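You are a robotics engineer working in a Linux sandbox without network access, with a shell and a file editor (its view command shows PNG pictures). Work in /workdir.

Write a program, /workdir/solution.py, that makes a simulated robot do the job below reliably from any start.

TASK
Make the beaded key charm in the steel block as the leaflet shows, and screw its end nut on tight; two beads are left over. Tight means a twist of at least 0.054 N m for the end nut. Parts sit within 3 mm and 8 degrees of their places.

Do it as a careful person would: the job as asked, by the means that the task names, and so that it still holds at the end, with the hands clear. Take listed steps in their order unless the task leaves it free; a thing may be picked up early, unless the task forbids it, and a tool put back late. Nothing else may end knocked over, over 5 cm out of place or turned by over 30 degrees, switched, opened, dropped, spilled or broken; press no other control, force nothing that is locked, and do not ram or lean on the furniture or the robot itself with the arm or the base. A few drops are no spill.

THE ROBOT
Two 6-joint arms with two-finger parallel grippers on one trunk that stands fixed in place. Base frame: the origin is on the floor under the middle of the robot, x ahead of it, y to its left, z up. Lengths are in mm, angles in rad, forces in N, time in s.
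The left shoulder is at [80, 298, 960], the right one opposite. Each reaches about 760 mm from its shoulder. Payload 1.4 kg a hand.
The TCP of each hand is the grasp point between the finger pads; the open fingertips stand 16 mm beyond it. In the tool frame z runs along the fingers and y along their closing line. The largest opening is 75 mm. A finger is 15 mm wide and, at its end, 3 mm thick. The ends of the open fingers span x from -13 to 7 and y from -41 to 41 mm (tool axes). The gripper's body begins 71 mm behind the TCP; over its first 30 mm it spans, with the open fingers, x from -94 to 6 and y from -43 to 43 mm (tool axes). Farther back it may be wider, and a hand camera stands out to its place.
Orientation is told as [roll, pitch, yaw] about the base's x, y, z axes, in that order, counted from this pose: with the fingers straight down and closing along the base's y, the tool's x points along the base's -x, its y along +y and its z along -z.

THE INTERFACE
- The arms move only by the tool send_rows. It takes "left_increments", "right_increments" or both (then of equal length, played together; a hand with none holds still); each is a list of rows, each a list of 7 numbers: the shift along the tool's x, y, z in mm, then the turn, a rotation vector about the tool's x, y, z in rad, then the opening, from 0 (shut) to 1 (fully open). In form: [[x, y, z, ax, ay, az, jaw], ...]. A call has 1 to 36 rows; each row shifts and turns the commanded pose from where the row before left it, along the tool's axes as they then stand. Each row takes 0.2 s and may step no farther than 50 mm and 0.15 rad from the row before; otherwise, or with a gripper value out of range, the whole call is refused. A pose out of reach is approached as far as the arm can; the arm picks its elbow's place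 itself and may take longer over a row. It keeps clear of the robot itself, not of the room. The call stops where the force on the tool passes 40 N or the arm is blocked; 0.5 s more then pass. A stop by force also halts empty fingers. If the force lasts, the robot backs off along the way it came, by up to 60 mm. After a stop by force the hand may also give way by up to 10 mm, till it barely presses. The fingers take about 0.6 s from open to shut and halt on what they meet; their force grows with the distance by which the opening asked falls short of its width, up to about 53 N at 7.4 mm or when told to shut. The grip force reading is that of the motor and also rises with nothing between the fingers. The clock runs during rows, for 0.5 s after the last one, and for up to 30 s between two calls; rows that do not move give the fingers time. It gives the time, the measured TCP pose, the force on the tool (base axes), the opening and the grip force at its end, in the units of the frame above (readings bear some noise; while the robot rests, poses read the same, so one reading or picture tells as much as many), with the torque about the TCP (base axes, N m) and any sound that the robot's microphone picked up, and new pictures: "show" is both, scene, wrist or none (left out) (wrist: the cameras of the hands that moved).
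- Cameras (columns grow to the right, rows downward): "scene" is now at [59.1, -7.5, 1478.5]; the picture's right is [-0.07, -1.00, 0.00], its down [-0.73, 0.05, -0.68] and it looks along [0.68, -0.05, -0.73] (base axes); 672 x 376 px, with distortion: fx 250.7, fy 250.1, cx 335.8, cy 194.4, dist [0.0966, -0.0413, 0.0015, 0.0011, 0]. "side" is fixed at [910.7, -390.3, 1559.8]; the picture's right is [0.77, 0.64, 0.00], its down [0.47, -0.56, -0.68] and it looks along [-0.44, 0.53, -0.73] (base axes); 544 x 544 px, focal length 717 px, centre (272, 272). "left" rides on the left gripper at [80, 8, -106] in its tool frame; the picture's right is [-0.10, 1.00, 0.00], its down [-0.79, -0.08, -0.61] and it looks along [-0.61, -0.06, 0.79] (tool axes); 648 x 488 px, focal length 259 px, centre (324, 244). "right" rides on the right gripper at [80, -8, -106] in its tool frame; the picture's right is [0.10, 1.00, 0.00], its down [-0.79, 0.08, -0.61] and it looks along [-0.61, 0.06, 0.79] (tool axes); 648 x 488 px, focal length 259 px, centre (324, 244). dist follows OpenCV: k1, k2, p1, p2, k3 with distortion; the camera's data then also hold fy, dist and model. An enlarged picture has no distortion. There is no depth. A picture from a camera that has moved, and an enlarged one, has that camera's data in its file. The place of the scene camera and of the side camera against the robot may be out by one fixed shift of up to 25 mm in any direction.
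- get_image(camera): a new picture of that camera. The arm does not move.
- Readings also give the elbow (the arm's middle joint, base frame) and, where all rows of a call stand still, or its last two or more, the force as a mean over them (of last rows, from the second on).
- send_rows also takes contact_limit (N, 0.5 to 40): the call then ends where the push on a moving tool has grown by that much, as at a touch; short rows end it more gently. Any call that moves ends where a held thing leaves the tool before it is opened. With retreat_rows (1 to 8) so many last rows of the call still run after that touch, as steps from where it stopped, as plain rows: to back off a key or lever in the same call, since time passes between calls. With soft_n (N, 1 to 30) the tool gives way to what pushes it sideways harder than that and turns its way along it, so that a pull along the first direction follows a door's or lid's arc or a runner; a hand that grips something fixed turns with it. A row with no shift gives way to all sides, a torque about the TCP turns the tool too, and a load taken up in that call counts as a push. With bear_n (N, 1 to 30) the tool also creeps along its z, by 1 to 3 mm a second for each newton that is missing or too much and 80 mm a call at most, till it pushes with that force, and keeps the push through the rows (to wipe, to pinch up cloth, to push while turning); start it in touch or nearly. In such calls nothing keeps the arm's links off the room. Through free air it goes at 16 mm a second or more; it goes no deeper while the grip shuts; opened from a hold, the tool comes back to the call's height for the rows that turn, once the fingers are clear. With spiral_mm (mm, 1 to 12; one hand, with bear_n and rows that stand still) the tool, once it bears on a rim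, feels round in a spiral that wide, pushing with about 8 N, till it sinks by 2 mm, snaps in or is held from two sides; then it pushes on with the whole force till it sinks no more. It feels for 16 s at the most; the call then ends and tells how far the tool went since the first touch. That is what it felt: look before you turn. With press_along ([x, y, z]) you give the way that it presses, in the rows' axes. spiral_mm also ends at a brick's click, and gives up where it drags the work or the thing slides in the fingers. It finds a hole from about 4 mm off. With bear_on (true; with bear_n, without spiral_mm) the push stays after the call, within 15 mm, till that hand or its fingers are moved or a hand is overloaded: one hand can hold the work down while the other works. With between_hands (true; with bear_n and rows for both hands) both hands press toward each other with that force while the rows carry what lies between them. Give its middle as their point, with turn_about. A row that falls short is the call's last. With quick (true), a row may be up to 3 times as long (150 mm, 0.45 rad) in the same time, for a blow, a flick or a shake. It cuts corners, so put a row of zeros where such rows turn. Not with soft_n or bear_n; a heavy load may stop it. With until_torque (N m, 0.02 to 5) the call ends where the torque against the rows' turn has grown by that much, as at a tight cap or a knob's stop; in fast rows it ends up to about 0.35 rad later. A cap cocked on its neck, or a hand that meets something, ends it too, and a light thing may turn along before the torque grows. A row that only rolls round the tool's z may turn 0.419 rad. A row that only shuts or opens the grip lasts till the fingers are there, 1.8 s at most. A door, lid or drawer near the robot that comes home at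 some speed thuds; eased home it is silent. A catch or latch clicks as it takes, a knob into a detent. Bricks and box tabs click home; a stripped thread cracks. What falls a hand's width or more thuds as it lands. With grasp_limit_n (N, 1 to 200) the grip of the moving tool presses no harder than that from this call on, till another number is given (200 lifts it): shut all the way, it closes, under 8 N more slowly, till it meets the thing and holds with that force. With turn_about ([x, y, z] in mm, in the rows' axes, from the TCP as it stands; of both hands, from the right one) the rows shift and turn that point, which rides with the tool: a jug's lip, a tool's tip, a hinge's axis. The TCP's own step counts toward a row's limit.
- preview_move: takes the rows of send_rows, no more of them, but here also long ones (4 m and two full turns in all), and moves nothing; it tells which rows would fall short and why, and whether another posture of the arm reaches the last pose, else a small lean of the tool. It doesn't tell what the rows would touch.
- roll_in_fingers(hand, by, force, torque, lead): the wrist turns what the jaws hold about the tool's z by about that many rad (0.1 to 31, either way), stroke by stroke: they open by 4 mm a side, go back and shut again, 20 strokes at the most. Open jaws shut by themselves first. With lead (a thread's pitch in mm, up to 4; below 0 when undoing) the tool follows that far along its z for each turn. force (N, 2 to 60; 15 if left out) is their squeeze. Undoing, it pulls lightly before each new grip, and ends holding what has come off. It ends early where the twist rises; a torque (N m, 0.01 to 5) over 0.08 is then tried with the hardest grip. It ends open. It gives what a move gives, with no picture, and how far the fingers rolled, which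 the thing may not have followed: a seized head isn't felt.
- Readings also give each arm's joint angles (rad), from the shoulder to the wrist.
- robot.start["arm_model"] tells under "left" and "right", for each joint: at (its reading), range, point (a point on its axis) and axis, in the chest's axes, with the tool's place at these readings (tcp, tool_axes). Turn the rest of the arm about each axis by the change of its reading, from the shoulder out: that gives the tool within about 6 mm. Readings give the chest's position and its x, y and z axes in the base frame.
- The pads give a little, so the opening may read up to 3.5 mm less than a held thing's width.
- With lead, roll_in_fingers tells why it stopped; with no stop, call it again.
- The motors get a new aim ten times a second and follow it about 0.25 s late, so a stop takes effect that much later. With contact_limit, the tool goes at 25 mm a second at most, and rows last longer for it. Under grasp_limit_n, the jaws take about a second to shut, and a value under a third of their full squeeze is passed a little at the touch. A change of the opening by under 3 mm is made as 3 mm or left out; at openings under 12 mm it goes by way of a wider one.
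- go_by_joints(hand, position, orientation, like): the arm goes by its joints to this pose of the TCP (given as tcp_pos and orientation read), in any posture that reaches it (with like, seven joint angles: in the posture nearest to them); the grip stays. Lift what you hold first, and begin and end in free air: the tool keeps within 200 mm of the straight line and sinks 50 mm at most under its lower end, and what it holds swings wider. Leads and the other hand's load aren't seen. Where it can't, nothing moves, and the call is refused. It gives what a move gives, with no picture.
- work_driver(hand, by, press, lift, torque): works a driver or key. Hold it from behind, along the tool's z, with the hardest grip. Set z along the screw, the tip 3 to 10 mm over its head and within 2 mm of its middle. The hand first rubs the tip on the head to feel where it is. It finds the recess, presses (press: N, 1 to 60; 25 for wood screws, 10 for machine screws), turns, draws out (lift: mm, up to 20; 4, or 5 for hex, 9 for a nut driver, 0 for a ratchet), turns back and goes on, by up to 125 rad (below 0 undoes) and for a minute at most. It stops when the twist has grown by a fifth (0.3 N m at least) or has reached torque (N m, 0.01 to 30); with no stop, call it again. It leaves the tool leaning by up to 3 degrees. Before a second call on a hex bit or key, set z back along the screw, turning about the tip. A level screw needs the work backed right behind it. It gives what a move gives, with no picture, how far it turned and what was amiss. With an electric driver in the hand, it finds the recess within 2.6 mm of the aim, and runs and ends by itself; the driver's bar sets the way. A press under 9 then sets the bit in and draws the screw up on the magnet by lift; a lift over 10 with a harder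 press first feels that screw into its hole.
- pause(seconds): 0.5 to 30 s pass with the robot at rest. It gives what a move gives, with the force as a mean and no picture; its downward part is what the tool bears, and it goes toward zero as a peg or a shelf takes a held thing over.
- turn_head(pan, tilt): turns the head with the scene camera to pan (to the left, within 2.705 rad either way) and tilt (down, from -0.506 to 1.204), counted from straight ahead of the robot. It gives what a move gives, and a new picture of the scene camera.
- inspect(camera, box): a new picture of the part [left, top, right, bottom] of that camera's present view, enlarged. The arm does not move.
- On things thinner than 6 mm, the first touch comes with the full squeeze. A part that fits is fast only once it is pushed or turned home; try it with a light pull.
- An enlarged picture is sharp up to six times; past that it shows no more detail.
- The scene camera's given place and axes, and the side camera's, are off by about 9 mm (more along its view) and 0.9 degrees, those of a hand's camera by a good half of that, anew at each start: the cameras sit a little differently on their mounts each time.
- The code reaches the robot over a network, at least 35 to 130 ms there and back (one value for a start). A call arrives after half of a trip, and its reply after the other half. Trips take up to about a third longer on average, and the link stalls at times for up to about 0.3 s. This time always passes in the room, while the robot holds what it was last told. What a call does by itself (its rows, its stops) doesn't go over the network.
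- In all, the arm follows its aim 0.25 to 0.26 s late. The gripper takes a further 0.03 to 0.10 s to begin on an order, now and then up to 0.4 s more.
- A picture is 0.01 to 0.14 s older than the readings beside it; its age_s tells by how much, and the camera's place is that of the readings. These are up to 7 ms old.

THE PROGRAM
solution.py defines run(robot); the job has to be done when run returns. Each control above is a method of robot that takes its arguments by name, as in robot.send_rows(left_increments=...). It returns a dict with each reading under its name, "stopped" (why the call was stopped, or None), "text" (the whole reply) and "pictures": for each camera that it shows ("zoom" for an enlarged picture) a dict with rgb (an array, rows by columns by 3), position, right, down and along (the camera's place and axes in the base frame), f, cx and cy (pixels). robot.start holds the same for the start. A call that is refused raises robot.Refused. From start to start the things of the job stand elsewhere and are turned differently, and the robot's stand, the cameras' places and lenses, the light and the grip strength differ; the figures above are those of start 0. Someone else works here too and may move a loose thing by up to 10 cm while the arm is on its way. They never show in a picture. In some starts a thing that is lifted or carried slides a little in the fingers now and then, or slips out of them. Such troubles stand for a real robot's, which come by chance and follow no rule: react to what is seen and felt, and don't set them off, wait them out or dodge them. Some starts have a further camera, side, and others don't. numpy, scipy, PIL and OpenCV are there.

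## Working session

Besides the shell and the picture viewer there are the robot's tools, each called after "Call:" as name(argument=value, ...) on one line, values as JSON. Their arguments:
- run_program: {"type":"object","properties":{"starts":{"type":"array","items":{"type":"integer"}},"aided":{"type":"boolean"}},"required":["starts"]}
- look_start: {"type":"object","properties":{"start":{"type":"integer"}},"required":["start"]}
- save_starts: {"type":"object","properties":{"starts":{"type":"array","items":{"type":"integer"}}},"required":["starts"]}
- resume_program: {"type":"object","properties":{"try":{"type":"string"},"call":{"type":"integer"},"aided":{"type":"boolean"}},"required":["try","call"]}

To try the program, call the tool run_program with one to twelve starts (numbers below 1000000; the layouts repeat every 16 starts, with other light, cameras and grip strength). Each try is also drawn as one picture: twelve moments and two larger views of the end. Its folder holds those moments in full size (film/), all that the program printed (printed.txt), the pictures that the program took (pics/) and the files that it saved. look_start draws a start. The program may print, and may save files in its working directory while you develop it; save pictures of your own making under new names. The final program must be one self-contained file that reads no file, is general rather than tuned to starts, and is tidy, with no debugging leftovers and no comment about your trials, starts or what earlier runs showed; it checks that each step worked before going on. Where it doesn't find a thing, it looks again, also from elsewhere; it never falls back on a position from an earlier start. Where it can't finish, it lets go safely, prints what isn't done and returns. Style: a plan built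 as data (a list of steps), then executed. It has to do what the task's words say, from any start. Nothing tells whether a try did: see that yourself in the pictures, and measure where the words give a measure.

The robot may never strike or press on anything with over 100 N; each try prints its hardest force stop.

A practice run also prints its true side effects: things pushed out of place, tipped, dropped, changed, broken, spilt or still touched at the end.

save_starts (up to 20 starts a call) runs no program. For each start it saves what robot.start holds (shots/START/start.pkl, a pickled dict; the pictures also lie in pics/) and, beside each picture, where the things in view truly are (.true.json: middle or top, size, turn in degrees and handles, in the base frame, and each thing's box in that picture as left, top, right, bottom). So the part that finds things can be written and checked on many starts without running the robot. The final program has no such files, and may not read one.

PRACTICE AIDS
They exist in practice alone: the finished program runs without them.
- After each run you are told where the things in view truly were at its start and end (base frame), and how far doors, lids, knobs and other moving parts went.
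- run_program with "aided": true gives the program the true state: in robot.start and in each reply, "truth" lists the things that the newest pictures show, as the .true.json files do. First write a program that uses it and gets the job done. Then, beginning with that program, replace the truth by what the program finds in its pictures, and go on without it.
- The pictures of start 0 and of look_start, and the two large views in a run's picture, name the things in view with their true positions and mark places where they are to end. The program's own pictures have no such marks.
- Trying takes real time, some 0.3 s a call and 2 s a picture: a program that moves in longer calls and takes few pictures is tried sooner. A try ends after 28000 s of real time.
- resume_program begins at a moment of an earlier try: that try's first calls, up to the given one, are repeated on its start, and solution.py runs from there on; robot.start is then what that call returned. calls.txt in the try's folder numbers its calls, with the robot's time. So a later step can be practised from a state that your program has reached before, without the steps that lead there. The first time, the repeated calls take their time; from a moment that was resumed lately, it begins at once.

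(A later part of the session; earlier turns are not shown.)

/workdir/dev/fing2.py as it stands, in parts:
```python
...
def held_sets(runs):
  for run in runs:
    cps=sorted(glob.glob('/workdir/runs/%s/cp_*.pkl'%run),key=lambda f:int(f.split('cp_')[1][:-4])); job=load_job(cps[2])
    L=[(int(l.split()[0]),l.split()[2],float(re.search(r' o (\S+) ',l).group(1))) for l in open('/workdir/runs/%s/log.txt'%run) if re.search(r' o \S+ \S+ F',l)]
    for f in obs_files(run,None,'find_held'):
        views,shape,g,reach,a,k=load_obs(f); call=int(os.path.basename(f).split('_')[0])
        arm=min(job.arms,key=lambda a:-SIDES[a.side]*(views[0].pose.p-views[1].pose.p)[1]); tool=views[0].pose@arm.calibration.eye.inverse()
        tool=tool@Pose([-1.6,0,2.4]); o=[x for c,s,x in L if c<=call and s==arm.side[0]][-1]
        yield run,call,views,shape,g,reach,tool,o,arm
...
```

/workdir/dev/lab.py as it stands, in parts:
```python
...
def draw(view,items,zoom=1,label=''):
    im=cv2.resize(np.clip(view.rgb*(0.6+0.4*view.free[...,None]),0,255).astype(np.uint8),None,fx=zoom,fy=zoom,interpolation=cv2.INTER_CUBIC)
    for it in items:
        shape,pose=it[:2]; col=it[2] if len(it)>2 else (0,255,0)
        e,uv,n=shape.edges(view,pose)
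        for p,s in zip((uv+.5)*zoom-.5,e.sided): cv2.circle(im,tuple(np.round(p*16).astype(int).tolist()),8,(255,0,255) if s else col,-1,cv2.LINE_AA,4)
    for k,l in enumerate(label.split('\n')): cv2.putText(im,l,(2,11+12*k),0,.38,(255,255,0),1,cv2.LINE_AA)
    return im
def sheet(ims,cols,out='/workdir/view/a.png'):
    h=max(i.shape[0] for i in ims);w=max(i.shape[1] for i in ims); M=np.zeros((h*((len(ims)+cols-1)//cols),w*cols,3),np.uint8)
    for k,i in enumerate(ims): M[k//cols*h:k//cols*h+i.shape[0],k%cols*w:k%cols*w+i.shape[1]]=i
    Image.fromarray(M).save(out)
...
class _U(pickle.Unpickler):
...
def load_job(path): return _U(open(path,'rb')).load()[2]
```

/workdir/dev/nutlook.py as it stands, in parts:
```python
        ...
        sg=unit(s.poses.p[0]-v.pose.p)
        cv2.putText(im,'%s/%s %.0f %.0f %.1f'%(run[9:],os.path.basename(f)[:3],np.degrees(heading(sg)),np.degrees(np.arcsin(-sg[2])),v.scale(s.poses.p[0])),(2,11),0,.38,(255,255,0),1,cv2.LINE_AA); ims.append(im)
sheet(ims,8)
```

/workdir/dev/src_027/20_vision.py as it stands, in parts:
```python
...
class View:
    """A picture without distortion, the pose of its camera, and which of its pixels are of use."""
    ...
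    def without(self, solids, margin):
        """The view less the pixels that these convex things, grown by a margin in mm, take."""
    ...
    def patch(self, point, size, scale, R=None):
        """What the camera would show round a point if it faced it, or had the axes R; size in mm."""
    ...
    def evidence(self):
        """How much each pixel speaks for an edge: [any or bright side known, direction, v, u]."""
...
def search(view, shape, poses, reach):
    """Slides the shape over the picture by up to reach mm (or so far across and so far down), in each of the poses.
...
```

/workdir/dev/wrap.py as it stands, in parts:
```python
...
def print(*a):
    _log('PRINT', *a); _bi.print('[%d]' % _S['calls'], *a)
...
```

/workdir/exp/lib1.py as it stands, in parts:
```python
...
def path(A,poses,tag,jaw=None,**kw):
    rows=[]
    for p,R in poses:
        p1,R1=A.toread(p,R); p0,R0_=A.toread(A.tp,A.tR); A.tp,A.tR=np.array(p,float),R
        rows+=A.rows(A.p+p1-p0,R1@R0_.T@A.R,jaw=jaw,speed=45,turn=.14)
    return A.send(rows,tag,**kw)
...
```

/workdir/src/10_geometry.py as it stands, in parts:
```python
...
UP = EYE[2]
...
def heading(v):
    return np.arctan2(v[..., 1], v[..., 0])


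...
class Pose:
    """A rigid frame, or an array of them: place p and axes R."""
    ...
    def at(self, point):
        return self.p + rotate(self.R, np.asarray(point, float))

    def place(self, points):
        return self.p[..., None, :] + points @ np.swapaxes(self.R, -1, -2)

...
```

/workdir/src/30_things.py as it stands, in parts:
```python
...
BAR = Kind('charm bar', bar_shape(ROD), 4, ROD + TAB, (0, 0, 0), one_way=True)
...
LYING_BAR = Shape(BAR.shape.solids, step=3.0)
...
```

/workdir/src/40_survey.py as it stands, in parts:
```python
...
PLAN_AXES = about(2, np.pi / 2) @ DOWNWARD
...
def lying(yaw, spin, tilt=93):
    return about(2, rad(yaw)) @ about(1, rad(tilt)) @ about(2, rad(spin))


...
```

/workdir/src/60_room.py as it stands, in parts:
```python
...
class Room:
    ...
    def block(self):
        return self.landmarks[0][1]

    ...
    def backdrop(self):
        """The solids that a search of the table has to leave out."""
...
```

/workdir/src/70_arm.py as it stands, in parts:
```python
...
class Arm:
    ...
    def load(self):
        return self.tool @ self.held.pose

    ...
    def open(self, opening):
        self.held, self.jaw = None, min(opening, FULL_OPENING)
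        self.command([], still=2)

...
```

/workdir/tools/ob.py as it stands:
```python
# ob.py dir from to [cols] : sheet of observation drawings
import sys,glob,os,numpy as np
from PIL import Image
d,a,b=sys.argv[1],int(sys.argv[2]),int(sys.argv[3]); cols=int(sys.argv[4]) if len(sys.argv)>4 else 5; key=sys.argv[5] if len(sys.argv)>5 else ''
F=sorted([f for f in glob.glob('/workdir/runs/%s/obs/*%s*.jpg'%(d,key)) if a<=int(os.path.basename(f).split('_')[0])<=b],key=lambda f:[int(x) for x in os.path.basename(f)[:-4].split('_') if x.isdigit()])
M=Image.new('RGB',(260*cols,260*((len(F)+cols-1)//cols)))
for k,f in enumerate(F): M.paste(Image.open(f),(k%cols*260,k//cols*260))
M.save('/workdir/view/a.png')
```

```bash
cd /workdir && cat tools/lg.sh; ls runs | tail -12; cat runs/028_start39/printed.txt | head -40; tools/lg.sh 028_start39 28 50 230
```

```text
#!/bin/bash
# lg.sh dir from to [width]
awk -v a=$2 -v b=$3 '$1>=a && $1<=b' /workdir/runs/$1/log.txt | tr -s ' ' | sed 's/\[ /[/g; s/ \]/]/g; s/\. / /g; s/\.\]/]/g; s/<carry_out//; s/ F \[.*Mz/ Mz/' | cut -c1-${4:-150}
026_start12
026_start2
026_start3
026_start5
027_start18
027_start19
027_start22
027_start31
028_start33
028_start36
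028_start39
028_start42
[40] stand the bar in the block: the charm bar has slipped from the fingers
[64] stand the bar in the block: the fingers missed the charm bar
[78] stand the bar in the block: the charm bar is not where it was seen
[92] stand the bar in the block: the charm bar is not where it was seen
[108] stand the bar in the block: the charm bar is not where it was seen
[122] stand the bar in the block: no hand can get hold of the charm bar
[151] stand the bar in the block: the fingers missed the charm bar
[165] stand the bar in the block: the charm bar is not where it was seen
[195] stand the bar in the block: the fingers missed the charm bar
[224] stand the bar in the block: the fingers missed the charm bar
[238] stand the bar in the block: the charm bar is not where it was seen
[254] stand the bar in the block: the charm bar is not where it was seen
[255] Not done: stand the bar in the block; thread the brass spacer bead; thread the round birch bead; thread the teal faceted bead; thread the white disc bead; thread the round red bead; thread the walnut barrel bead; thread the brass spacer bead; start the end nut; screw the end nut tight; take the hands away
 29 50 survey [('charm', 532, -168, 762, 0), ('brass', 553, 162, 751, 0), ('birch', 492, 121, 755, 0), ('teal ', 439, -119, 749, 0), ('white', 474, 73, 750, 27), ('red b', 577, 269, 748, 0), ('walnu', 487, 202, 756, 0), ('brass', 
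 29 50 STEP stand the bar in the block cpu 15
 29 50 CHECKPOINT stand the bar in the block
 29 50 grip right charm bar cost 1.8 yl 60 30 hold [24 -0 51.6] [-50 0 -86.6] open 17 cpu 0.2
 30 66 r travel<pick_up<take 12 at [470.2 -178.7 912.4] yl 20 22 lag [0.7 -0.2 1] [0 -0.3 -0] o 17.1 0 Mz 0.00
 31 66 obs examine q [72] shift [1 -0.9 1.9] z [-4.2 -0.1 99.9]
 31 66 colour charm bar [-0.9 1.9 -7.9] misfit 0.4
 31 66 part charm bar [534.2 -168.3 762.2] tilt 2 TRUE [-5.2 -3.6 -0.6] tilt 3 yaw -90.0
 31 66 grip right charm bar cost 1.9 yl 61 31 hold [24 -0 51.6] [-50 0 -86.6] open 17 cpu 0.2
 32 69 r travel<pick_up<take 9 at [527.2 -170.1 884.4] yl 61 31 lag [0.2 -1.6 -0.8] [0.1 0 0.1] o 17.1 0 Mz 0.04
 33 69 obs examine q [72 71] shift [-2.3 -0.8 1.2] [0.3 0 1.6] z [-3.8 -0 99.9]
 33 69 colour charm bar [-1.5 3.7 0.5] misfit 0.6
 33 69 part charm bar [535 -167.3 762.1] tilt 2 TRUE [-6.2 -4.7 -0.6] tilt 3 yaw -90.0
 33 69 grip right charm bar cost 1.9 yl 60 31 hold [24 -0 51.6] [-50 0 -86.6] open 17 cpu 0.2
 34 71 r travel<pick_up<take 2 at [530 -171.6 844.4] yl 59 31 lag [-0.4 0.4 0.3] [-0.3 0.2 0.1] o 17.1 0 Mz 0.03
 35 72 r settle<pick_up 1 at [530.6 -171.6 834.4] yl 60 31 lag [-0.7 0.2 0.3] [-0.1 -0.2 -0.1] o 17.1 0 Mz 0.01
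 36 73 r creep<pick_up 1 at [530.7 -171.3 828.9] yl 60 31 lag [-0.6 -0.1 -0.2] [-0.1 -0.2 -0.1] o 17.1 0 Mz -0.02
 37 74 r creep<pick_up 1 at [530.3 -171.5 823.3] yl 60 31 lag [-0 -0 -0.6] [-0.1 -0.2 -0.1] o 17.1 0 Mz -0.02
 38 74 r creep<pick_up 1 at [530.4 -170.8 818.2] yl 60 31 lag [0 -0.9 -0.1] [0.1 0.1 -0.1] o 17.1 0 Mz 0.12
 39 76 r close<pick_up<take 0 at [530.3 -172.3 816.3] yl 59 31 lag [0.1 0.7 1.8] [0.3 0.1 0.2] o 2.8 53 Mz 0.03
 40 77 r pick_up<take 2 at [528.4 -171.8 861.4] yl 59 31 lag [0.7 0.9 2.2] [0.2 -0 0.1] o 3.9 0
 40 77 PRINT stand the bar in the block: the charm bar has slipped from the fingers
 41 81 r park<park<survey 15 at [234.4 -438.8 1000] yl -0 0 lag [0.6 -1.2 0] [0.2 0.1 0.1] o 2.8 52 Mz -0.02
 49 81 obs find_bar q [34] shift [-7.4 4.9 -5.7] z [1.6 99.8 -5.6]
 49 81 obs find_bar q [20] shift [-4 18.8 -11] z [0.2 -99.9 -5.1]
 50 81 obs find_bar q [31] shift [-9.6 -10.5 0.2] z [1.6 99.8 -5.4]
 50 81 obs find_bar q [14] shift [-8.3 -18.6 4.7] z [-0.2 -99.9 -5.4]
```

```bash
cd /workdir && cat runs/028_start42/printed.txt | head -40; grep -E "PRINT|survey|INJECT|grip |part " runs/028_start42/log.txt | cut -c1-200 | head -70
```

```text
[45] stand the bar in the block: the charm bar has slipped from the fingers
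[62] stand the bar in the block: no hand can get hold of the charm bar
[79] stand the bar in the block: no hand can get hold of the charm bar
[96] stand the bar in the block: no hand can get hold of the charm bar
[113] stand the bar in the block: no hand can get hold of the charm bar
[148] stand the bar in the block: the charm bar has slipped from the fingers
[179] stand the bar in the block: the charm bar is not where it was seen
[191] stand the bar in the block: no hand can get hold of the charm bar
[202] stand the bar in the block: no hand can get hold of the charm bar
[213] stand the bar in the block: no hand can get hold of the charm bar
[224] stand the bar in the block: no hand can get hold of the charm bar
[235] stand the bar in the block: no hand can get hold of the charm bar
[235] Not done: stand the bar in the block; thread the brass spacer bead; thread the round birch bead; thread the teal faceted bead; thread the white disc bead; thread the round red bead; thread the walnut barrel bead; thread the brass spacer bead; start the end nut; screw the end nut tight; take the hands away
  31    56   survey [('charm', 479, -120, 762, 0), ('brass', 395, -247, 745, 0), ('birch', 325, 180, 749, 0), ('teal ', 405, -63, 750, 90), ('white', 398, 143, 752, 0), ('red b', 526, 320, 748, 0), ('
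  31    56   grip right charm bar cost 1.7 yl 60 30 hold [24.  -0.  51.6] [-50.    0.  -86.6] open 17 cpu 0.2
  33    74   part charm bar [ 479.  -120.3  761.7] tilt 3 TRUE [ 0.3 -1.7 -0.2] tilt 3 yaw -90.0
  33    74   grip right charm bar cost 1.8 yl 58 31 hold [24.  -0.  51.6] [-50.    0.  -86.6] open 17 cpu 0.2
  35    77   part charm bar [ 480.  -120.   761.7] tilt 3 TRUE [-0.8 -2.1 -0.1] tilt 3 yaw -90.0
  35    77   grip right charm bar cost 1.7 yl 58 31 hold [24.  -0.  51.6] [-50.    0.  -86.6] open 17 cpu 0.2
  43    87 INJECTED DROP at [462.4  20.2 800.6] 5 5
  45    89 PRINT stand the bar in the block: the charm bar has slipped from the fingers
  46    94     r park<park<survey 19 at [ 236.1 -441.1  999.3] yl 0 0 lag [-1.1  1.1  0.7] [-0.   0.3 -0.1] o 0.0 42 F [ 1.5 -0.3  1.4] Mz 0.02
  57    94   survey [('charm', 654, 121, 749, 93), ('brass', 464, 226, 751, 0), ('birch', 325, 180, 749, 0), ('teal ', 405, -63, 750, 90), ('white', 398, 143, 752, 0), ('red b', 526, 320, 748, 0), ('w
  62   128 PRINT stand the bar in the block: no hand can get hold of the charm bar
  63   134     r park<park<survey 18 at [ 235.8 -440.4 1000.2] yl -0 0 lag [-0.8  0.4 -0.2] [0.3 0.1 0.1] o 0.0 43 F [ 2.4 -1.7  0. ] Mz -0.02
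  74   134   survey [('charm', 654, 123, 749, 93), ('brass', 395, -247, 745, 0), ('birch', 325, 180, 749, 0), ('teal ', 405, -63, 750, 90), ('white', 398, 143, 752, 0), ('red b', 526, 320, 748, 0), ('
  79   168 PRINT stand the bar in the block: no hand can get hold of the charm bar
  80   173     r park<park<survey 17 at [ 234.8 -440.6 1000.6] yl 0 0 lag [ 0.2  0.6 -0.6] [-0.   0.3 -0.2] o 0.0 42 F [2.2 0.4 0.2] Mz 0.00
  91   173   survey [('charm', 654, 122, 749, 93), ('brass', 464, 226, 751, 0), ('birch', 325, 180, 749, 0), ('teal ', 405, -63, 750, 90), ('white', 398, 143, 752, 0), ('red b', 526, 320, 748, 0), ('w
  96   207 PRINT stand the bar in the block: no hand can get hold of the charm bar
  97   212     r park<park<survey 18 at [ 235.4 -440.6 1001. ] yl 0 0 lag [-0.4  0.6 -1. ] [-0.   0.1 -0.4] o 0.0 42 F [ 3.4 -0.8  1.4] Mz -0.01
 108   212   survey [('charm', 654, 125, 749, 93), ('brass', 464, 226, 751, 0), ('birch', 325, 180, 749, 0), ('teal ', 405, -63, 750, 90), ('white', 398, 143, 752, 0), ('red b', 526, 320, 748, 0), ('w
 113   246 PRINT stand the bar in the block: no hand can get hold of the charm bar
 114   251     r park<park<survey 18 at [ 236.2 -440.9 1001.9] yl -0 0 lag [-1.2  0.9 -1.9] [ 0.2  0.2 -0.1] o 0.0 42 F [ 1.3 -0.4  0.9] Mz -0.01
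 125   251   survey [('charm', 468, 35, 773, 93), ('brass', 395, -247, 745, 0), ('birch', 325, 180, 749, 0), ('teal ', 405, -63, 750, 90), ('white', 398, 143, 751, 0), ('red b', 526, 320, 748, 0), ('w
 130   286   grip left charm bar cost 5.9 yl -95 3 hold [-48.   0.  10.] [100.  -0.   0.] open 17 cpu 3.6
 133   298   part charm bar [464.7  31.7 775.9] tilt 98 TRUE [ 5.7 -1.3 -5.5] tilt 105 yaw 4.0
 133   298   grip left charm bar cost 6.2 yl -98 8 hold [-48.   0.  10.] [100.  -0.   0.] open 17 cpu 1.4
 135   302   part charm bar [467.4  33.7 774.2] tilt 100 TRUE [ 1.7 -2.8 -1.5] tilt 105 yaw 4.0
 135   302   grip left charm bar cost 6.7 yl 117 -33 hold [44.3 -0.  28.4] [-92.4   0.  -38.3] open 17 cpu 0.1
 137   310   part charm bar [465.   36.7 777.9] tilt 105 TRUE [ 2.6 -4.6 -1.1] tilt 105 yaw 4.0
 137   310   grip left charm bar cost 6.3 yl 78 -30 hold [46.4 -0.  22.4] [-96.6   0.  -25.9] open 17 cpu 1.4
 146   323 INJECTED DROP at [464.7 223.2 791.6] 6 11
 148   327 PRINT stand the bar in the block: the charm bar has slipped from the fingers
 149   330     l park<park<survey 15 at [236.7 440.3 998.5] yl 0 0 lag [-1.7 -0.3  1.5] [-0.2  0.1  0.1] o 0.0 42 F [2.3 0.3 0. ] Mz -0.01
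 160   330   survey [('charm', 471, 223, 754, 94), ('brass', 395, -247, 745, 0), ('birch', 325, 180, 749, 0), ('teal ', 405, -63, 750, 90), ('white', 398, 143, 752, 0), ('red b', 526, 320, 748, 0), ('
 160   330   grip left charm bar cost 6.9 yl -89 5 hold [-47.6   0.   14.5] [100.  -0.  -0.] open 17 cpu 2.6
 162   357   part charm bar [465.1 216.7 764.1] tilt 102 TRUE [-0.  -1.1  0.7] tilt 102 yaw 7.0
 162   357   grip left charm bar cost 6.1 yl -94 -3 hold [-46.4   0.   -2.4] [96.6 -0.  25.9] open 17 cpu 1.9
 164   362   part charm bar [464.6 217.4 764.3] tilt 101 TRUE [ 0.6 -1.9  0.3] tilt 102 yaw 7.0
 164   362   grip left charm bar cost 5.8 yl -93 -4 hold [-46.4   0.   -2.4] [96.6 -0.  25.9] open 17 cpu 1.6
 177   380   grip left charm bar cost 5.6 yl -105 15 hold [-48.   0.  10.] [100.  -0.   0.] open 17 cpu 3.9
 179   387 PRINT stand the bar in the block: the charm bar is not where it was seen
 180   391     l park<park<survey 14 at [235.2 438.8 999.4] yl -0 0 lag [-0.2  1.2  0.6] [ 0.1  0.2 -0. ] o 15.9 0 F [ 1.4  0.3 -1.4] Mz 0.08
 191   391   survey [('charm', 655, 129, 749, 93), ('brass', 395, -247, 745, 0), ('birch', 325, 180, 749, 0), ('teal ', 405, -63, 750, 90), ('white', 398, 143, 752, 0), ('red b', 526, 320, 748, 0), ('
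 191   391 PRINT stand the bar in the block: no hand can get hold of the charm bar
 202   391   survey [('charm', 656, 143, 748, 92), ('brass', 395, -247, 745, 0), ('birch', 325, 180, 749, 0), ('teal ', 405, -63, 750, 90), ('white', 398, 143, 752, 0), ('red b', 526, 320, 748, 0), ('
 202   391 PRINT stand the bar in the block: no hand can get hold of the charm bar
 213   391   survey [('charm', 654, 123, 749, 93), ('brass', 395, -247, 745, 0), ('birch', 325, 180, 749, 0), ('teal ', 405, -63, 750, 90), ('white', 398, 143, 752, 0), ('red b', 526, 320, 748, 0), ('
 213   391 PRINT stand the bar in the block: no hand can get hold of the charm bar
 224   391   survey [('charm', 654, 120, 749, 93), ('brass', 395, -247, 745, 0), ('birch', 325, 180, 749, 0), ('teal ', 405, -63, 750, 90), ('white', 398, 143, 752, 0), ('red b', 526, 320, 748, 0), ('
 224   391 PRINT stand the bar in the block: no hand can get hold of the charm bar
 235   391   survey [('charm', 655, 129, 749, 93), ('brass', 395, -247, 745, 0), ('birch', 325, 180, 749, 0), ('teal ', 405, -63, 750, 90), ('white', 398, 143, 752, 0), ('red b', 526, 320, 748, 0), ('
 235   391 PRINT stand the bar in the block: no hand can get hold of the charm bar
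 235   391 PRINT Not done: stand the bar in the block; thread the brass spacer bead; thread the round birch bead; thread the teal faceted bead; thread the white disc bead; thread the round red bead; t
```

```bash
cd /workdir && tools/lg.sh 028_start39 51 66 200; sed -n 36,46p runs/028_start39/calls.txt | cut -c1-300; ls runs/028_start39 runs/028_start39/film; grep -l "slipped" runs/*/log.txt; grep -h -B2 -A2 "slipped" runs/02[4-7]*/log.txt | tr -s ' ' | cut -c1-220
```

```text
 51 81 obs find_bar q [28] shift [-4.2 19.1 -5.3] z [1.4 99.9 -4.8]
 51 81 obs find_bar q [34] shift [-5 14.2 -4.6] z [1.9 -99.8 -5.4]
 52 81 obs find_bar q [17] shift [-4.6 -1.5 -0.7] z [-0 99.9 -5.2]
 52 81 obs find_bar q [35] shift [-5.7 19.3 -3.4] z [1.8 -99.9 -5]
 52 81 survey [('charm', 274, 28, 748, 92), ('brass', 449, -293, 745, 0), ('birch', 492, 121, 755, 0), ('teal ', 439, -120, 749, 0), ('white', 474, 73, 750, 27), ('red b', 577, 269, 748, 0), ('walnu',
 52 81 STEP stand the bar in the block cpu 37
 52 81 CHECKPOINT stand the bar in the block
 52 81 grip left charm bar cost 6.0 yl -89 -3 hold [47.8 0 13] [-100 -0 0] open 17 cpu 2.4
 53 109 l travel<pick_up<take 21 at [286.7 6.2 828] yl -130 23 lag [0.6 0.1 1.7] [-0 -0.3 0.1] o 17.4 0 Mz 0.01
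 54 109 obs examine q [34] shift [7.1 -1 -4.2] z [-0.3 -100 -0.1]
 54 109 colour charm bar [23.7 -26.2 -53.4] misfit 5.3
 54 109 part charm bar [283.4 28.2 747.4] tilt 90 TRUE [-51.3 -419.7 241.6] tilt 29 yaw -146.0
 54 109 grip left charm bar cost 5.8 yl -90 -0 hold [48 0 11.5] [-100 -0 -0] open 17 cpu 1.2
 55 113 l travel<pick_up<take 8 at [284.5 -20.7 825.1] yl -90 0 lag [-1.1 0.9 -1.2] [0 0.1 0] o 17.4 0 Mz 0.01
 56 113 obs examine q [34 32] shift [-0 0.2 0.1] [-3.2 5.7 -3.5] z [-0.2 -100 0.1]
 56 113 colour charm bar [20 -12.8 -126.9] misfit 5.0
 56 113 part charm bar [280.4 34.4 747.6] tilt 90 TRUE [-48.3 -425.9 241.3] tilt 29 yaw -146.0
 56 113 grip left charm bar cost 5.4 yl -90 -22 hold [43.2 0 31.1] [-92.4 -0 -38.3] open 17 cpu 0.1
 57 116 l travel<pick_up<take 5 at [281.3 -18.2 787.4] yl -90 -22 lag [-1 0.8 -1.5] [0.1 0.1 -0.1] o 17.4 0 Mz -0.04
 58 117 l settle<pick_up 1 at [279.8 -16.4 774.8] yl -90 -22 lag [0.5 -1 1.1] [0.1 0.1 -0.2] o 17.4 0 Mz -0.04
 59 118 l creep<pick_up 1 at [280.8 -18.3 770.8] yl -90 -22 lag [-0.5 0.9 -0.9] [0.1 0.1 0.1] o 17.4 0 Mz 0.00
 60 118 l creep<pick_up 1 at [280.3 -18.2 764.6] yl -90 -22 lag [0 0.8 -0.7] [0.1 0.1 -0.1] o 17.4 0 Mz 0.03
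 61 119 l creep<pick_up 1 at [280.6 -17.1 760.7] yl -90 -22 lag [-0.3 -0.3 -1.5] [0.1 0.1 -0.2] o 17.4 0 Mz 0.02
 62 120 l close<pick_up<take 0 at [281.4 -17.6 761] yl -90 -22 lag [-1.1 0.2 -1.8] [0.2 0.2 0] o 0.0 40 Mz 0.00
 63 122 l open<pick_up<take 0 at [281.4 -17.4 760.8] yl -90 -22 lag [-1.1 0 -1.6] [0 0.1 0.1] o 17.1 0 Mz 0.01
 64 123 l pick_up<take 1 at [280.8 -16.9 804.4] yl -91 -23 lag [-0.5 -0.5 0.5] [-0.5 -0.1 0.2] o 17.1 0 Mz -0.04
 64 123 PRINT stand the bar in the block: the fingers missed the charm bar
 65 128 l park<park<survey 17 at [235.8 441 1000.7] yl 0 0 lag [-0.8 -1 -0.7] [-0.2 0.1 -0.1] o 17.1 0 Mz 0.06
36 72.8 s send_rows
37 73.6 s send_rows
38 74.3 s send_rows
39 75.7 s send_rows
40 76.9 s send_rows
41 80.7 s send_rows
42 80.7 s inspect
43 81.8 s inspect
44 81.9 s inspect
45 82.0 s inspect
46 82.1 s inspect
runs/028_start39:
calls.txt
cp_0.pkl
cp_104.pkl
cp_120.pkl
cp_134.pkl
cp_163.pkl
cp_177.pkl
cp_207.pkl
cp_22.pkl
cp_236.pkl
cp_250.pkl
cp_254.pkl
cp_29.pkl
cp_52.pkl
cp_76.pkl
cp_90.pkl
film
film.png
head
log.txt
moves.pkl
obs
pics
printed.txt
solution.py

runs/028_start39/film:
00_0s.png
01_16s.png
02_38s.png
03_72s.png
04_109s.png
05_130s.png
06_176s.png
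07_223s.png
08_284s.png
09_363s.png
10_432s.png
11_513s.png
runs/026_start2/log.txt
runs/028_start33/log.txt
runs/028_start36/log.txt
runs/028_start39/log.txt
runs/028_start42/log.txt
 543 712 r close<pick_up<take 0 at [ 430.6 -131. 761.6] yl 107 -12 lag [-0.2 -0.2 -4.1] [0. 0.1 0. ] o 14.5 10 F [0. 1. 1.9] Mz -0.01
 544 714 r pick_up<take 2 at [ 431.2 -128.6 804. ] yl 107 -11 lag [-0.8 -2.6 0.3] [-0.3 0.3 -0.2] o 12.5 0
 544 714 PRINT start the end nut: the end nut has slipped from the fingers
 545 715 r open<regroup<carry_out 0 at [ 430.7 -130.4 804.6] yl 107 -11 lag [-0.3 -0.8 -0.3] [-0.1 0.2 0. ] o 28.7 0 F [ 1.3 0.7 -1.3] Mz -0.02
 546 719 r park<park<survey 18 at [ 235.2 -439.3 1000. ] yl -0 0 lag [-0.2 -0.7 -0. ] [ 0.1 0.2 -0. ] o 28.7 0 F [ 0.8 0.2 -0.1] Mz 0.01
```

```bash
cd /workdir
cat > dev/bar3.py <<'E'
exec(open('/workdir/dev/lab.py').read())
def heads(run):
    out=[]
    for f in sorted(glob.glob('/workdir/runs/%s/head/*.pkl'%run)):
        png,pose,f_,c,w,truth=_U(open(f,'rb')).load()
        out.append((int(os.path.basename(f)[:3]),View(cv2.imdecode(png,1).astype(np.float32),pose,f_,c),w,truth))
    return out
if __name__=='__main__':
  for run in ['028_start33','028_start36','028_start39','028_start42']:
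    H=heads(run)
    for call,v,w,truth in H:
        if w>1: print(run,call,[(t['centre'],t['tilt'],t['yaw']) for t in truth if t['name']=='charm bar'])
E
python dev/bar3.py
```

```text
028_start33 4 [([581.0, -176.0, 810.0], 3, -95.0)]
028_start33 25 [([581.0, -176.0, 810.0], 3, -95.0)]
028_start33 53 [([209.0, -440.0, 952.0], 51, -137.0)]
028_start33 64 [([586.0, -182.0, 759.0], 90, -75.0)]
028_start36 4 [([477.0, -122.0, 810.0], 3, -90.0)]
028_start36 25 [([477.0, -122.0, 810.0], 3, -90.0)]
028_start36 52 [([208.0, -440.0, 939.0], 30, -138.0)]
028_start36 63 [([497.0, -258.0, 745.0], 93, 104.0)]
028_start39 2 [([527.0, -172.0, 810.0], 3, -90.0)]
028_start39 23 [([527.0, -172.0, 810.0], 3, -90.0)]
028_start39 42 [([232.0, -440.0, 989.0], 29, -146.0)]
028_start39 66 [([231.0, -440.0, 989.0], 29, -146.0)]
028_start39 80 [([497.0, -398.0, 5.0], 93, 155.0)]
028_start39 94 [([497.0, -398.0, 5.0], 93, 155.0)]
028_start39 110 [([497.0, -398.0, 5.0], 93, 155.0)]
028_start39 124 [([497.0, -398.0, 5.0], 93, 155.0)]
028_start39 153 [([497.0, -398.0, 5.0], 93, 155.0)]
028_start39 167 [([497.0, -398.0, 5.0], 93, 155.0)]
028_start39 197 [([497.0, -398.0, 5.0], 93, 155.0)]
028_start39 226 [([497.0, -398.0, 5.0], 93, 155.0)]
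028_start39 240 [([497.0, -398.0, 5.0], 93, 155.0)]
028_start42 4 [([477.0, -122.0, 810.0], 3, -90.0)]
028_start42 25 [([477.0, -122.0, 810.0], 3, -90.0)]
028_start42 47 [([477.0, 78.0, 764.0], 105, 4.0)]
028_start42 64 [([477.0, 78.0, 764.0], 105, 4.0)]
028_start42 81 [([477.0, 78.0, 764.0], 105, 4.0)]
028_start42 98 [([477.0, 78.0, 764.0], 105, 4.0)]
028_start42 115 [([477.0, 78.0, 764.0], 105, 4.0)]
028_start42 150 [([468.0, 263.0, 755.0], 102, 7.0)]
028_start42 181 [([340.0, 46.0, 745.0], 93, -12.0)]
028_start42 192 [([340.0, 46.0, 745.0], 93, -12.0)]
028_start42 203 [([340.0, 46.0, 745.0], 93, -12.0)]
028_start42 214 [([340.0, 46.0, 745.0], 93, -12.0)]
028_start42 225 [([340.0, 46.0, 745.0], 93, -12.0)]
```

```bash
cd /workdir && cat > dev/bar4.py <<'E'
__name__='x'; exec(open('/workdir/dev/bar3.py').read())
def lying_bars2(view, before, middle, count=4):
    found=[]; out=[]
    plan, old = (v.patch(middle + 9 * UP, (1000, 560), 0.7, PLAN_AXES) for v in (view, before))
    known = np.array([cv2.dilate(m, np.ones((3, 3))) for m in old.evidence[0]])
    plan.evidence = np.minimum(plan.evidence, np.maximum(plan.evidence - np.maximum(known,0)[None], 0))
    while len(found) < count:
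        scores, poses = search(plan, LYING_BAR, Pose(middle + 9 * UP, lying(np.arange(0, 360, 2), 90)), (450, 230))
        found.append(poses[scores.argmax()]); out.append(scores.max())
        plan.evidence = plan.evidence * plan.without([found[-1].place(BAR.points)], 3).free
    return found,out,plan
ims=[]
for run,b,calls in [('028_start33',25,[64]),('028_start36',25,[63]),('028_start39',23,[80]),('028_start42',25,[47,64,150,181,192])]:
    H={c:(v,t) for c,v,w,t in heads(run)}
    job=load_job(sorted(glob.glob('/workdir/runs/%s/cp_*.pkl'%run),key=os.path.getmtime)[-1]); room=job.room
    for c in calls:
        v,t=H[c]; t0=time.time()
        found,sc,plan=lying_bars2(v.without(room.backdrop(),2),H[b][0],room.block.p)
        print(run,c,[(x['centre'],x['yaw']) for x in t if x['name']=='charm bar'],'%.1f'%(time.time()-t0))
        for p,s in zip(found,sc): print('    ',p.at(48.5*UP),'%.0f %.1f'%(np.degrees(heading(p.z)),s))
        ims.append(draw(plan,[(LYING_BAR,p,(0,255,0) if k==0 else (255,0,0)) for k,p in enumerate(found)],1))
sheet(ims,2)
E
python dev/bar4.py
```

```text
028_start33 64 [([586.0, -182.0, 759.0], -75.0)] 8.4
     [ 590.95 -186.13  746.46] 14 99.4
     [ 472.69 -203.    746.46] 100 7.3
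     [ 582.76 -183.49  746.46] 12 2.6
     [ 576.23 -183.06  746.46] 16 2.3
028_start36 63 [([497.0, -258.0, 745.0], 104.0)] 7.8
     [ 499.01 -249.03  746.46] 12 58.5
     [ 499.01 -241.89  746.46] 12 6.3
     [ 379.04 -184.98  746.46] 88 6.2
     [ 491.98 -245.56  746.46] 18 3.1
028_start39 80 [([497.0, -398.0, 5.0], 155.0)] 8.0
     [714.1  -71.24 746.46] 14 0.1
     [ 667.26 -135.26  746.46] 100 0.1
     [ 712.65 -103.22  746.46] -2 0.3
     [ 682.76 -147.4   746.46] -56 0.4
028_start42 47 [([477.0, 78.0, 764.0], 4.0)] 6.1
     [489.56  87.9  746.46] 86 76.9
     [480.53  78.39 746.46] 78 5.4
     [495.24  74.46 746.46] -74 0.9
     [701.69  19.01 746.46] 20 0.3
028_start42 64 [([477.0, 78.0, 764.0], 4.0)] 7.4
     [489.56  87.9  746.46] 86 76.0
     [480.53  78.39 746.46] 78 3.8
     [699.71 -13.07 746.46] -26 1.1
     [694.   -13.07 746.46] -26 0.6
028_start42 150 [([468.0, 263.0, 755.0], 7.0)] 7.9
     [473.06 275.13 746.46] 92 74.9
     [474.35 258.77 746.46] -82 2.9
     [468.63 258.77 746.46] -82 1.3
     [457.77 260.46 746.46] -100 1.0
028_start42 181 [([340.0, 46.0, 745.0], -12.0)] 8.0
     [339.53  47.57 746.46] 74 93.2
     [329.11  45.53 746.46] 78 21.9
     [324.07  47.81 746.46] -108 3.5
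     [334.45  36.69 746.46] 66 1.6
028_start42 192 [([340.0, 46.0, 745.0], -12.0)] 8.0
     [339.53  47.57 746.46] 74 94.2
     [329.11  45.53 746.46] 78 22.2
     [324.07  47.81 746.46] -108 3.4
     [326.25  39.82 746.46] 78 1.6
```

```bash
cd /workdir && tools/lg.sh 028_start42 160 180 190; python tools/ob.py 028_start42 160 180 4
```

```text
 160 330 obs find_bar q [14] shift [4.8 1.8 2.9] z [15.2 98.7 -4.6]
 160 330 obs find_bar q [9] shift [7.1 3.4 3.9] z [-9.8 -99.4 -5.5]
 160 330 survey [('charm', 471, 223, 754, 94), ('brass', 395, -247, 745, 0), ('birch', 325, 180, 749, 0), ('teal ', 405, -63, 750, 90), ('white', 398, 143, 752, 0), ('red b', 526, 320, 748, 
 160 330 STEP stand the bar in the block cpu 148
 160 330 CHECKPOINT stand the bar in the block
 160 330 grip left charm bar cost 6.9 yl -89 5 hold [-47.6 0 14.5] [100 -0 -0] open 17 cpu 2.6
 161 357 l travel<pick_up<take 11 at [451.9 281.5 835] yl -50 23 lag [-0.2 0.6 0.1] [0.1 0.1 0.3] o 17.0 0 Mz 0.03
 162 357 obs examine q [36] shift [-5.1 -8.7 8.2] z [6.2 97.7 -20.3]
 162 357 colour charm bar [5.4 -1.9 -52.5] misfit 1.7
 162 357 part charm bar [465.1 216.7 764.1] tilt 102 TRUE [-0 -1.1 0.7] tilt 102 yaw 7.0
 162 357 grip left charm bar cost 6.1 yl -94 -3 hold [-46.4 0 -2.4] [96.6 -0 25.9] open 17 cpu 1.9
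 163 362 l travel<pick_up<take 8 at [469.1 263.1 829] yl -94 -3 lag [-1.1 -0.1 0.4] [0.3 0 -0] o 17.0 0 Mz 0.04
 164 362 obs examine q [32 37] shift [0 0.2 0] [-0.4 1 0.6] z [5.7 97.9 -19.7]
 164 362 colour charm bar [5 -8.3 -61.5] misfit 2.2
 164 362 part charm bar [464.6 217.4 764.3] tilt 101 TRUE [0.6 -1.9 0.3] tilt 102 yaw 7.0
 164 362 grip left charm bar cost 5.8 yl -93 -4 hold [-46.4 0 -2.4] [96.6 -0 25.9] open 17 cpu 1.6
 165 366 l travel<pick_up<take 2 at [467.2 263.5 790.4] yl -93 -4 lag [0 0.3 0.4] [0.1 -0.2 -0.1] o 17.0 0 Mz 0.01
 166 367 l settle<pick_up 1 at [467.3 264 779.8] yl -93 -4 lag [0 -0.2 1] [-0.2 0 0.1] o 17.0 0 Mz 0.06
 167 368 l creep<pick_up 1 at [466.7 264.6 773.8] yl -93 -3 lag [0.5 -0.8 1] [0.2 -0.1 -0.1] o 17.0 0 Mz 0.06
 168 369 l creep<pick_up 1 at [468.4 263.5 769.4] yl -93 -4 lag [-1.1 0.3 -0.6] [0.1 0.2 -0] o 17.0 0 Mz 0.03
 169 370 l creep<pick_up 1 at [467.5 263.8 764.8] yl -93 -4 lag [-0.2 0 -0.6] [0.1 0.2 -0] o 17.0 0 Mz -0.05
 170 371 l close<pick_up<take 0 at [466.9 263.6 762.9] yl -93 -4 lag [0.4 0.2 1.3] [0.1 0.1 0.2] o 2.7 49 Mz 0.01
 171 372 l pick_up<take 2 at [468 263.2 808.9] yl -93 -4 lag [-0.7 0.5 0.9] [0.1 0.2 0] o 2.7 49 Mz 0.03
 172 375 l travel<put_down<take 11 at [338 51.7 788.8] yl -105 -0 lag [0.7 -1.2 0.7] [-0.4 -0 -0] o 2.7 49 Mz -0.01
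 173 376 l creep<put_down 1 at [337.8 50.4 781.5] yl -105 0 lag [0.9 0.1 1] [0.1 -0.3 0.1] o 2.7 49 Mz 0.04
 174 377 l creep<put_down 1 at [338.8 50.5 775.1] yl -105 -0 lag [-0.1 -0 0.5] [-0.2 0.2 -0.2] o 2.7 49 Mz 0.01
 175 378 l creep<put_down 1 at [338.5 50.2 767.2] yl -105 -0 lag [0.1 0.3 1.3] [-0.2 -0.2 0.3] o 2.7 49 Mz 0.00
 176 379 l open<put_down<take 0 at [338.4 50.4 767.1] yl -105 -0 lag [0.2 0.1 1.4] [-0.2 -0.2 0.3] o 15.9 0 Mz 0.00
 177 380 l put_down<take 1 at [339.7 50.1 816.9] yl -105 0 lag [-1 0.4 0.6] [0 0 0] o 15.9 0 Mz -0.01
 177 380 grip left charm bar cost 5.6 yl -105 15 hold [-48 0 10] [100 -0 0] open 17 cpu 3.9
 178 387 l travel<pick_up<take 8 at [322.7 64 843.3] yl -60 23 lag [-0.7 1 0.4] [0.2 -0.2 0.3] o 15.9 0 Mz -0.03
 179 387 obs examine q [23] shift [-3.8 8.3 -9.7] z [25.5 95.3 -16.2]
 179 387 PRINT stand the bar in the block: the charm bar is not where it was seen
 180 391 l park<park<survey 14 at [235.2 438.8 999.4] yl -0 0 lag [-0.2 1.2 0.6] [0.1 0.2 -0] o 15.9 0 Mz 0.08
```

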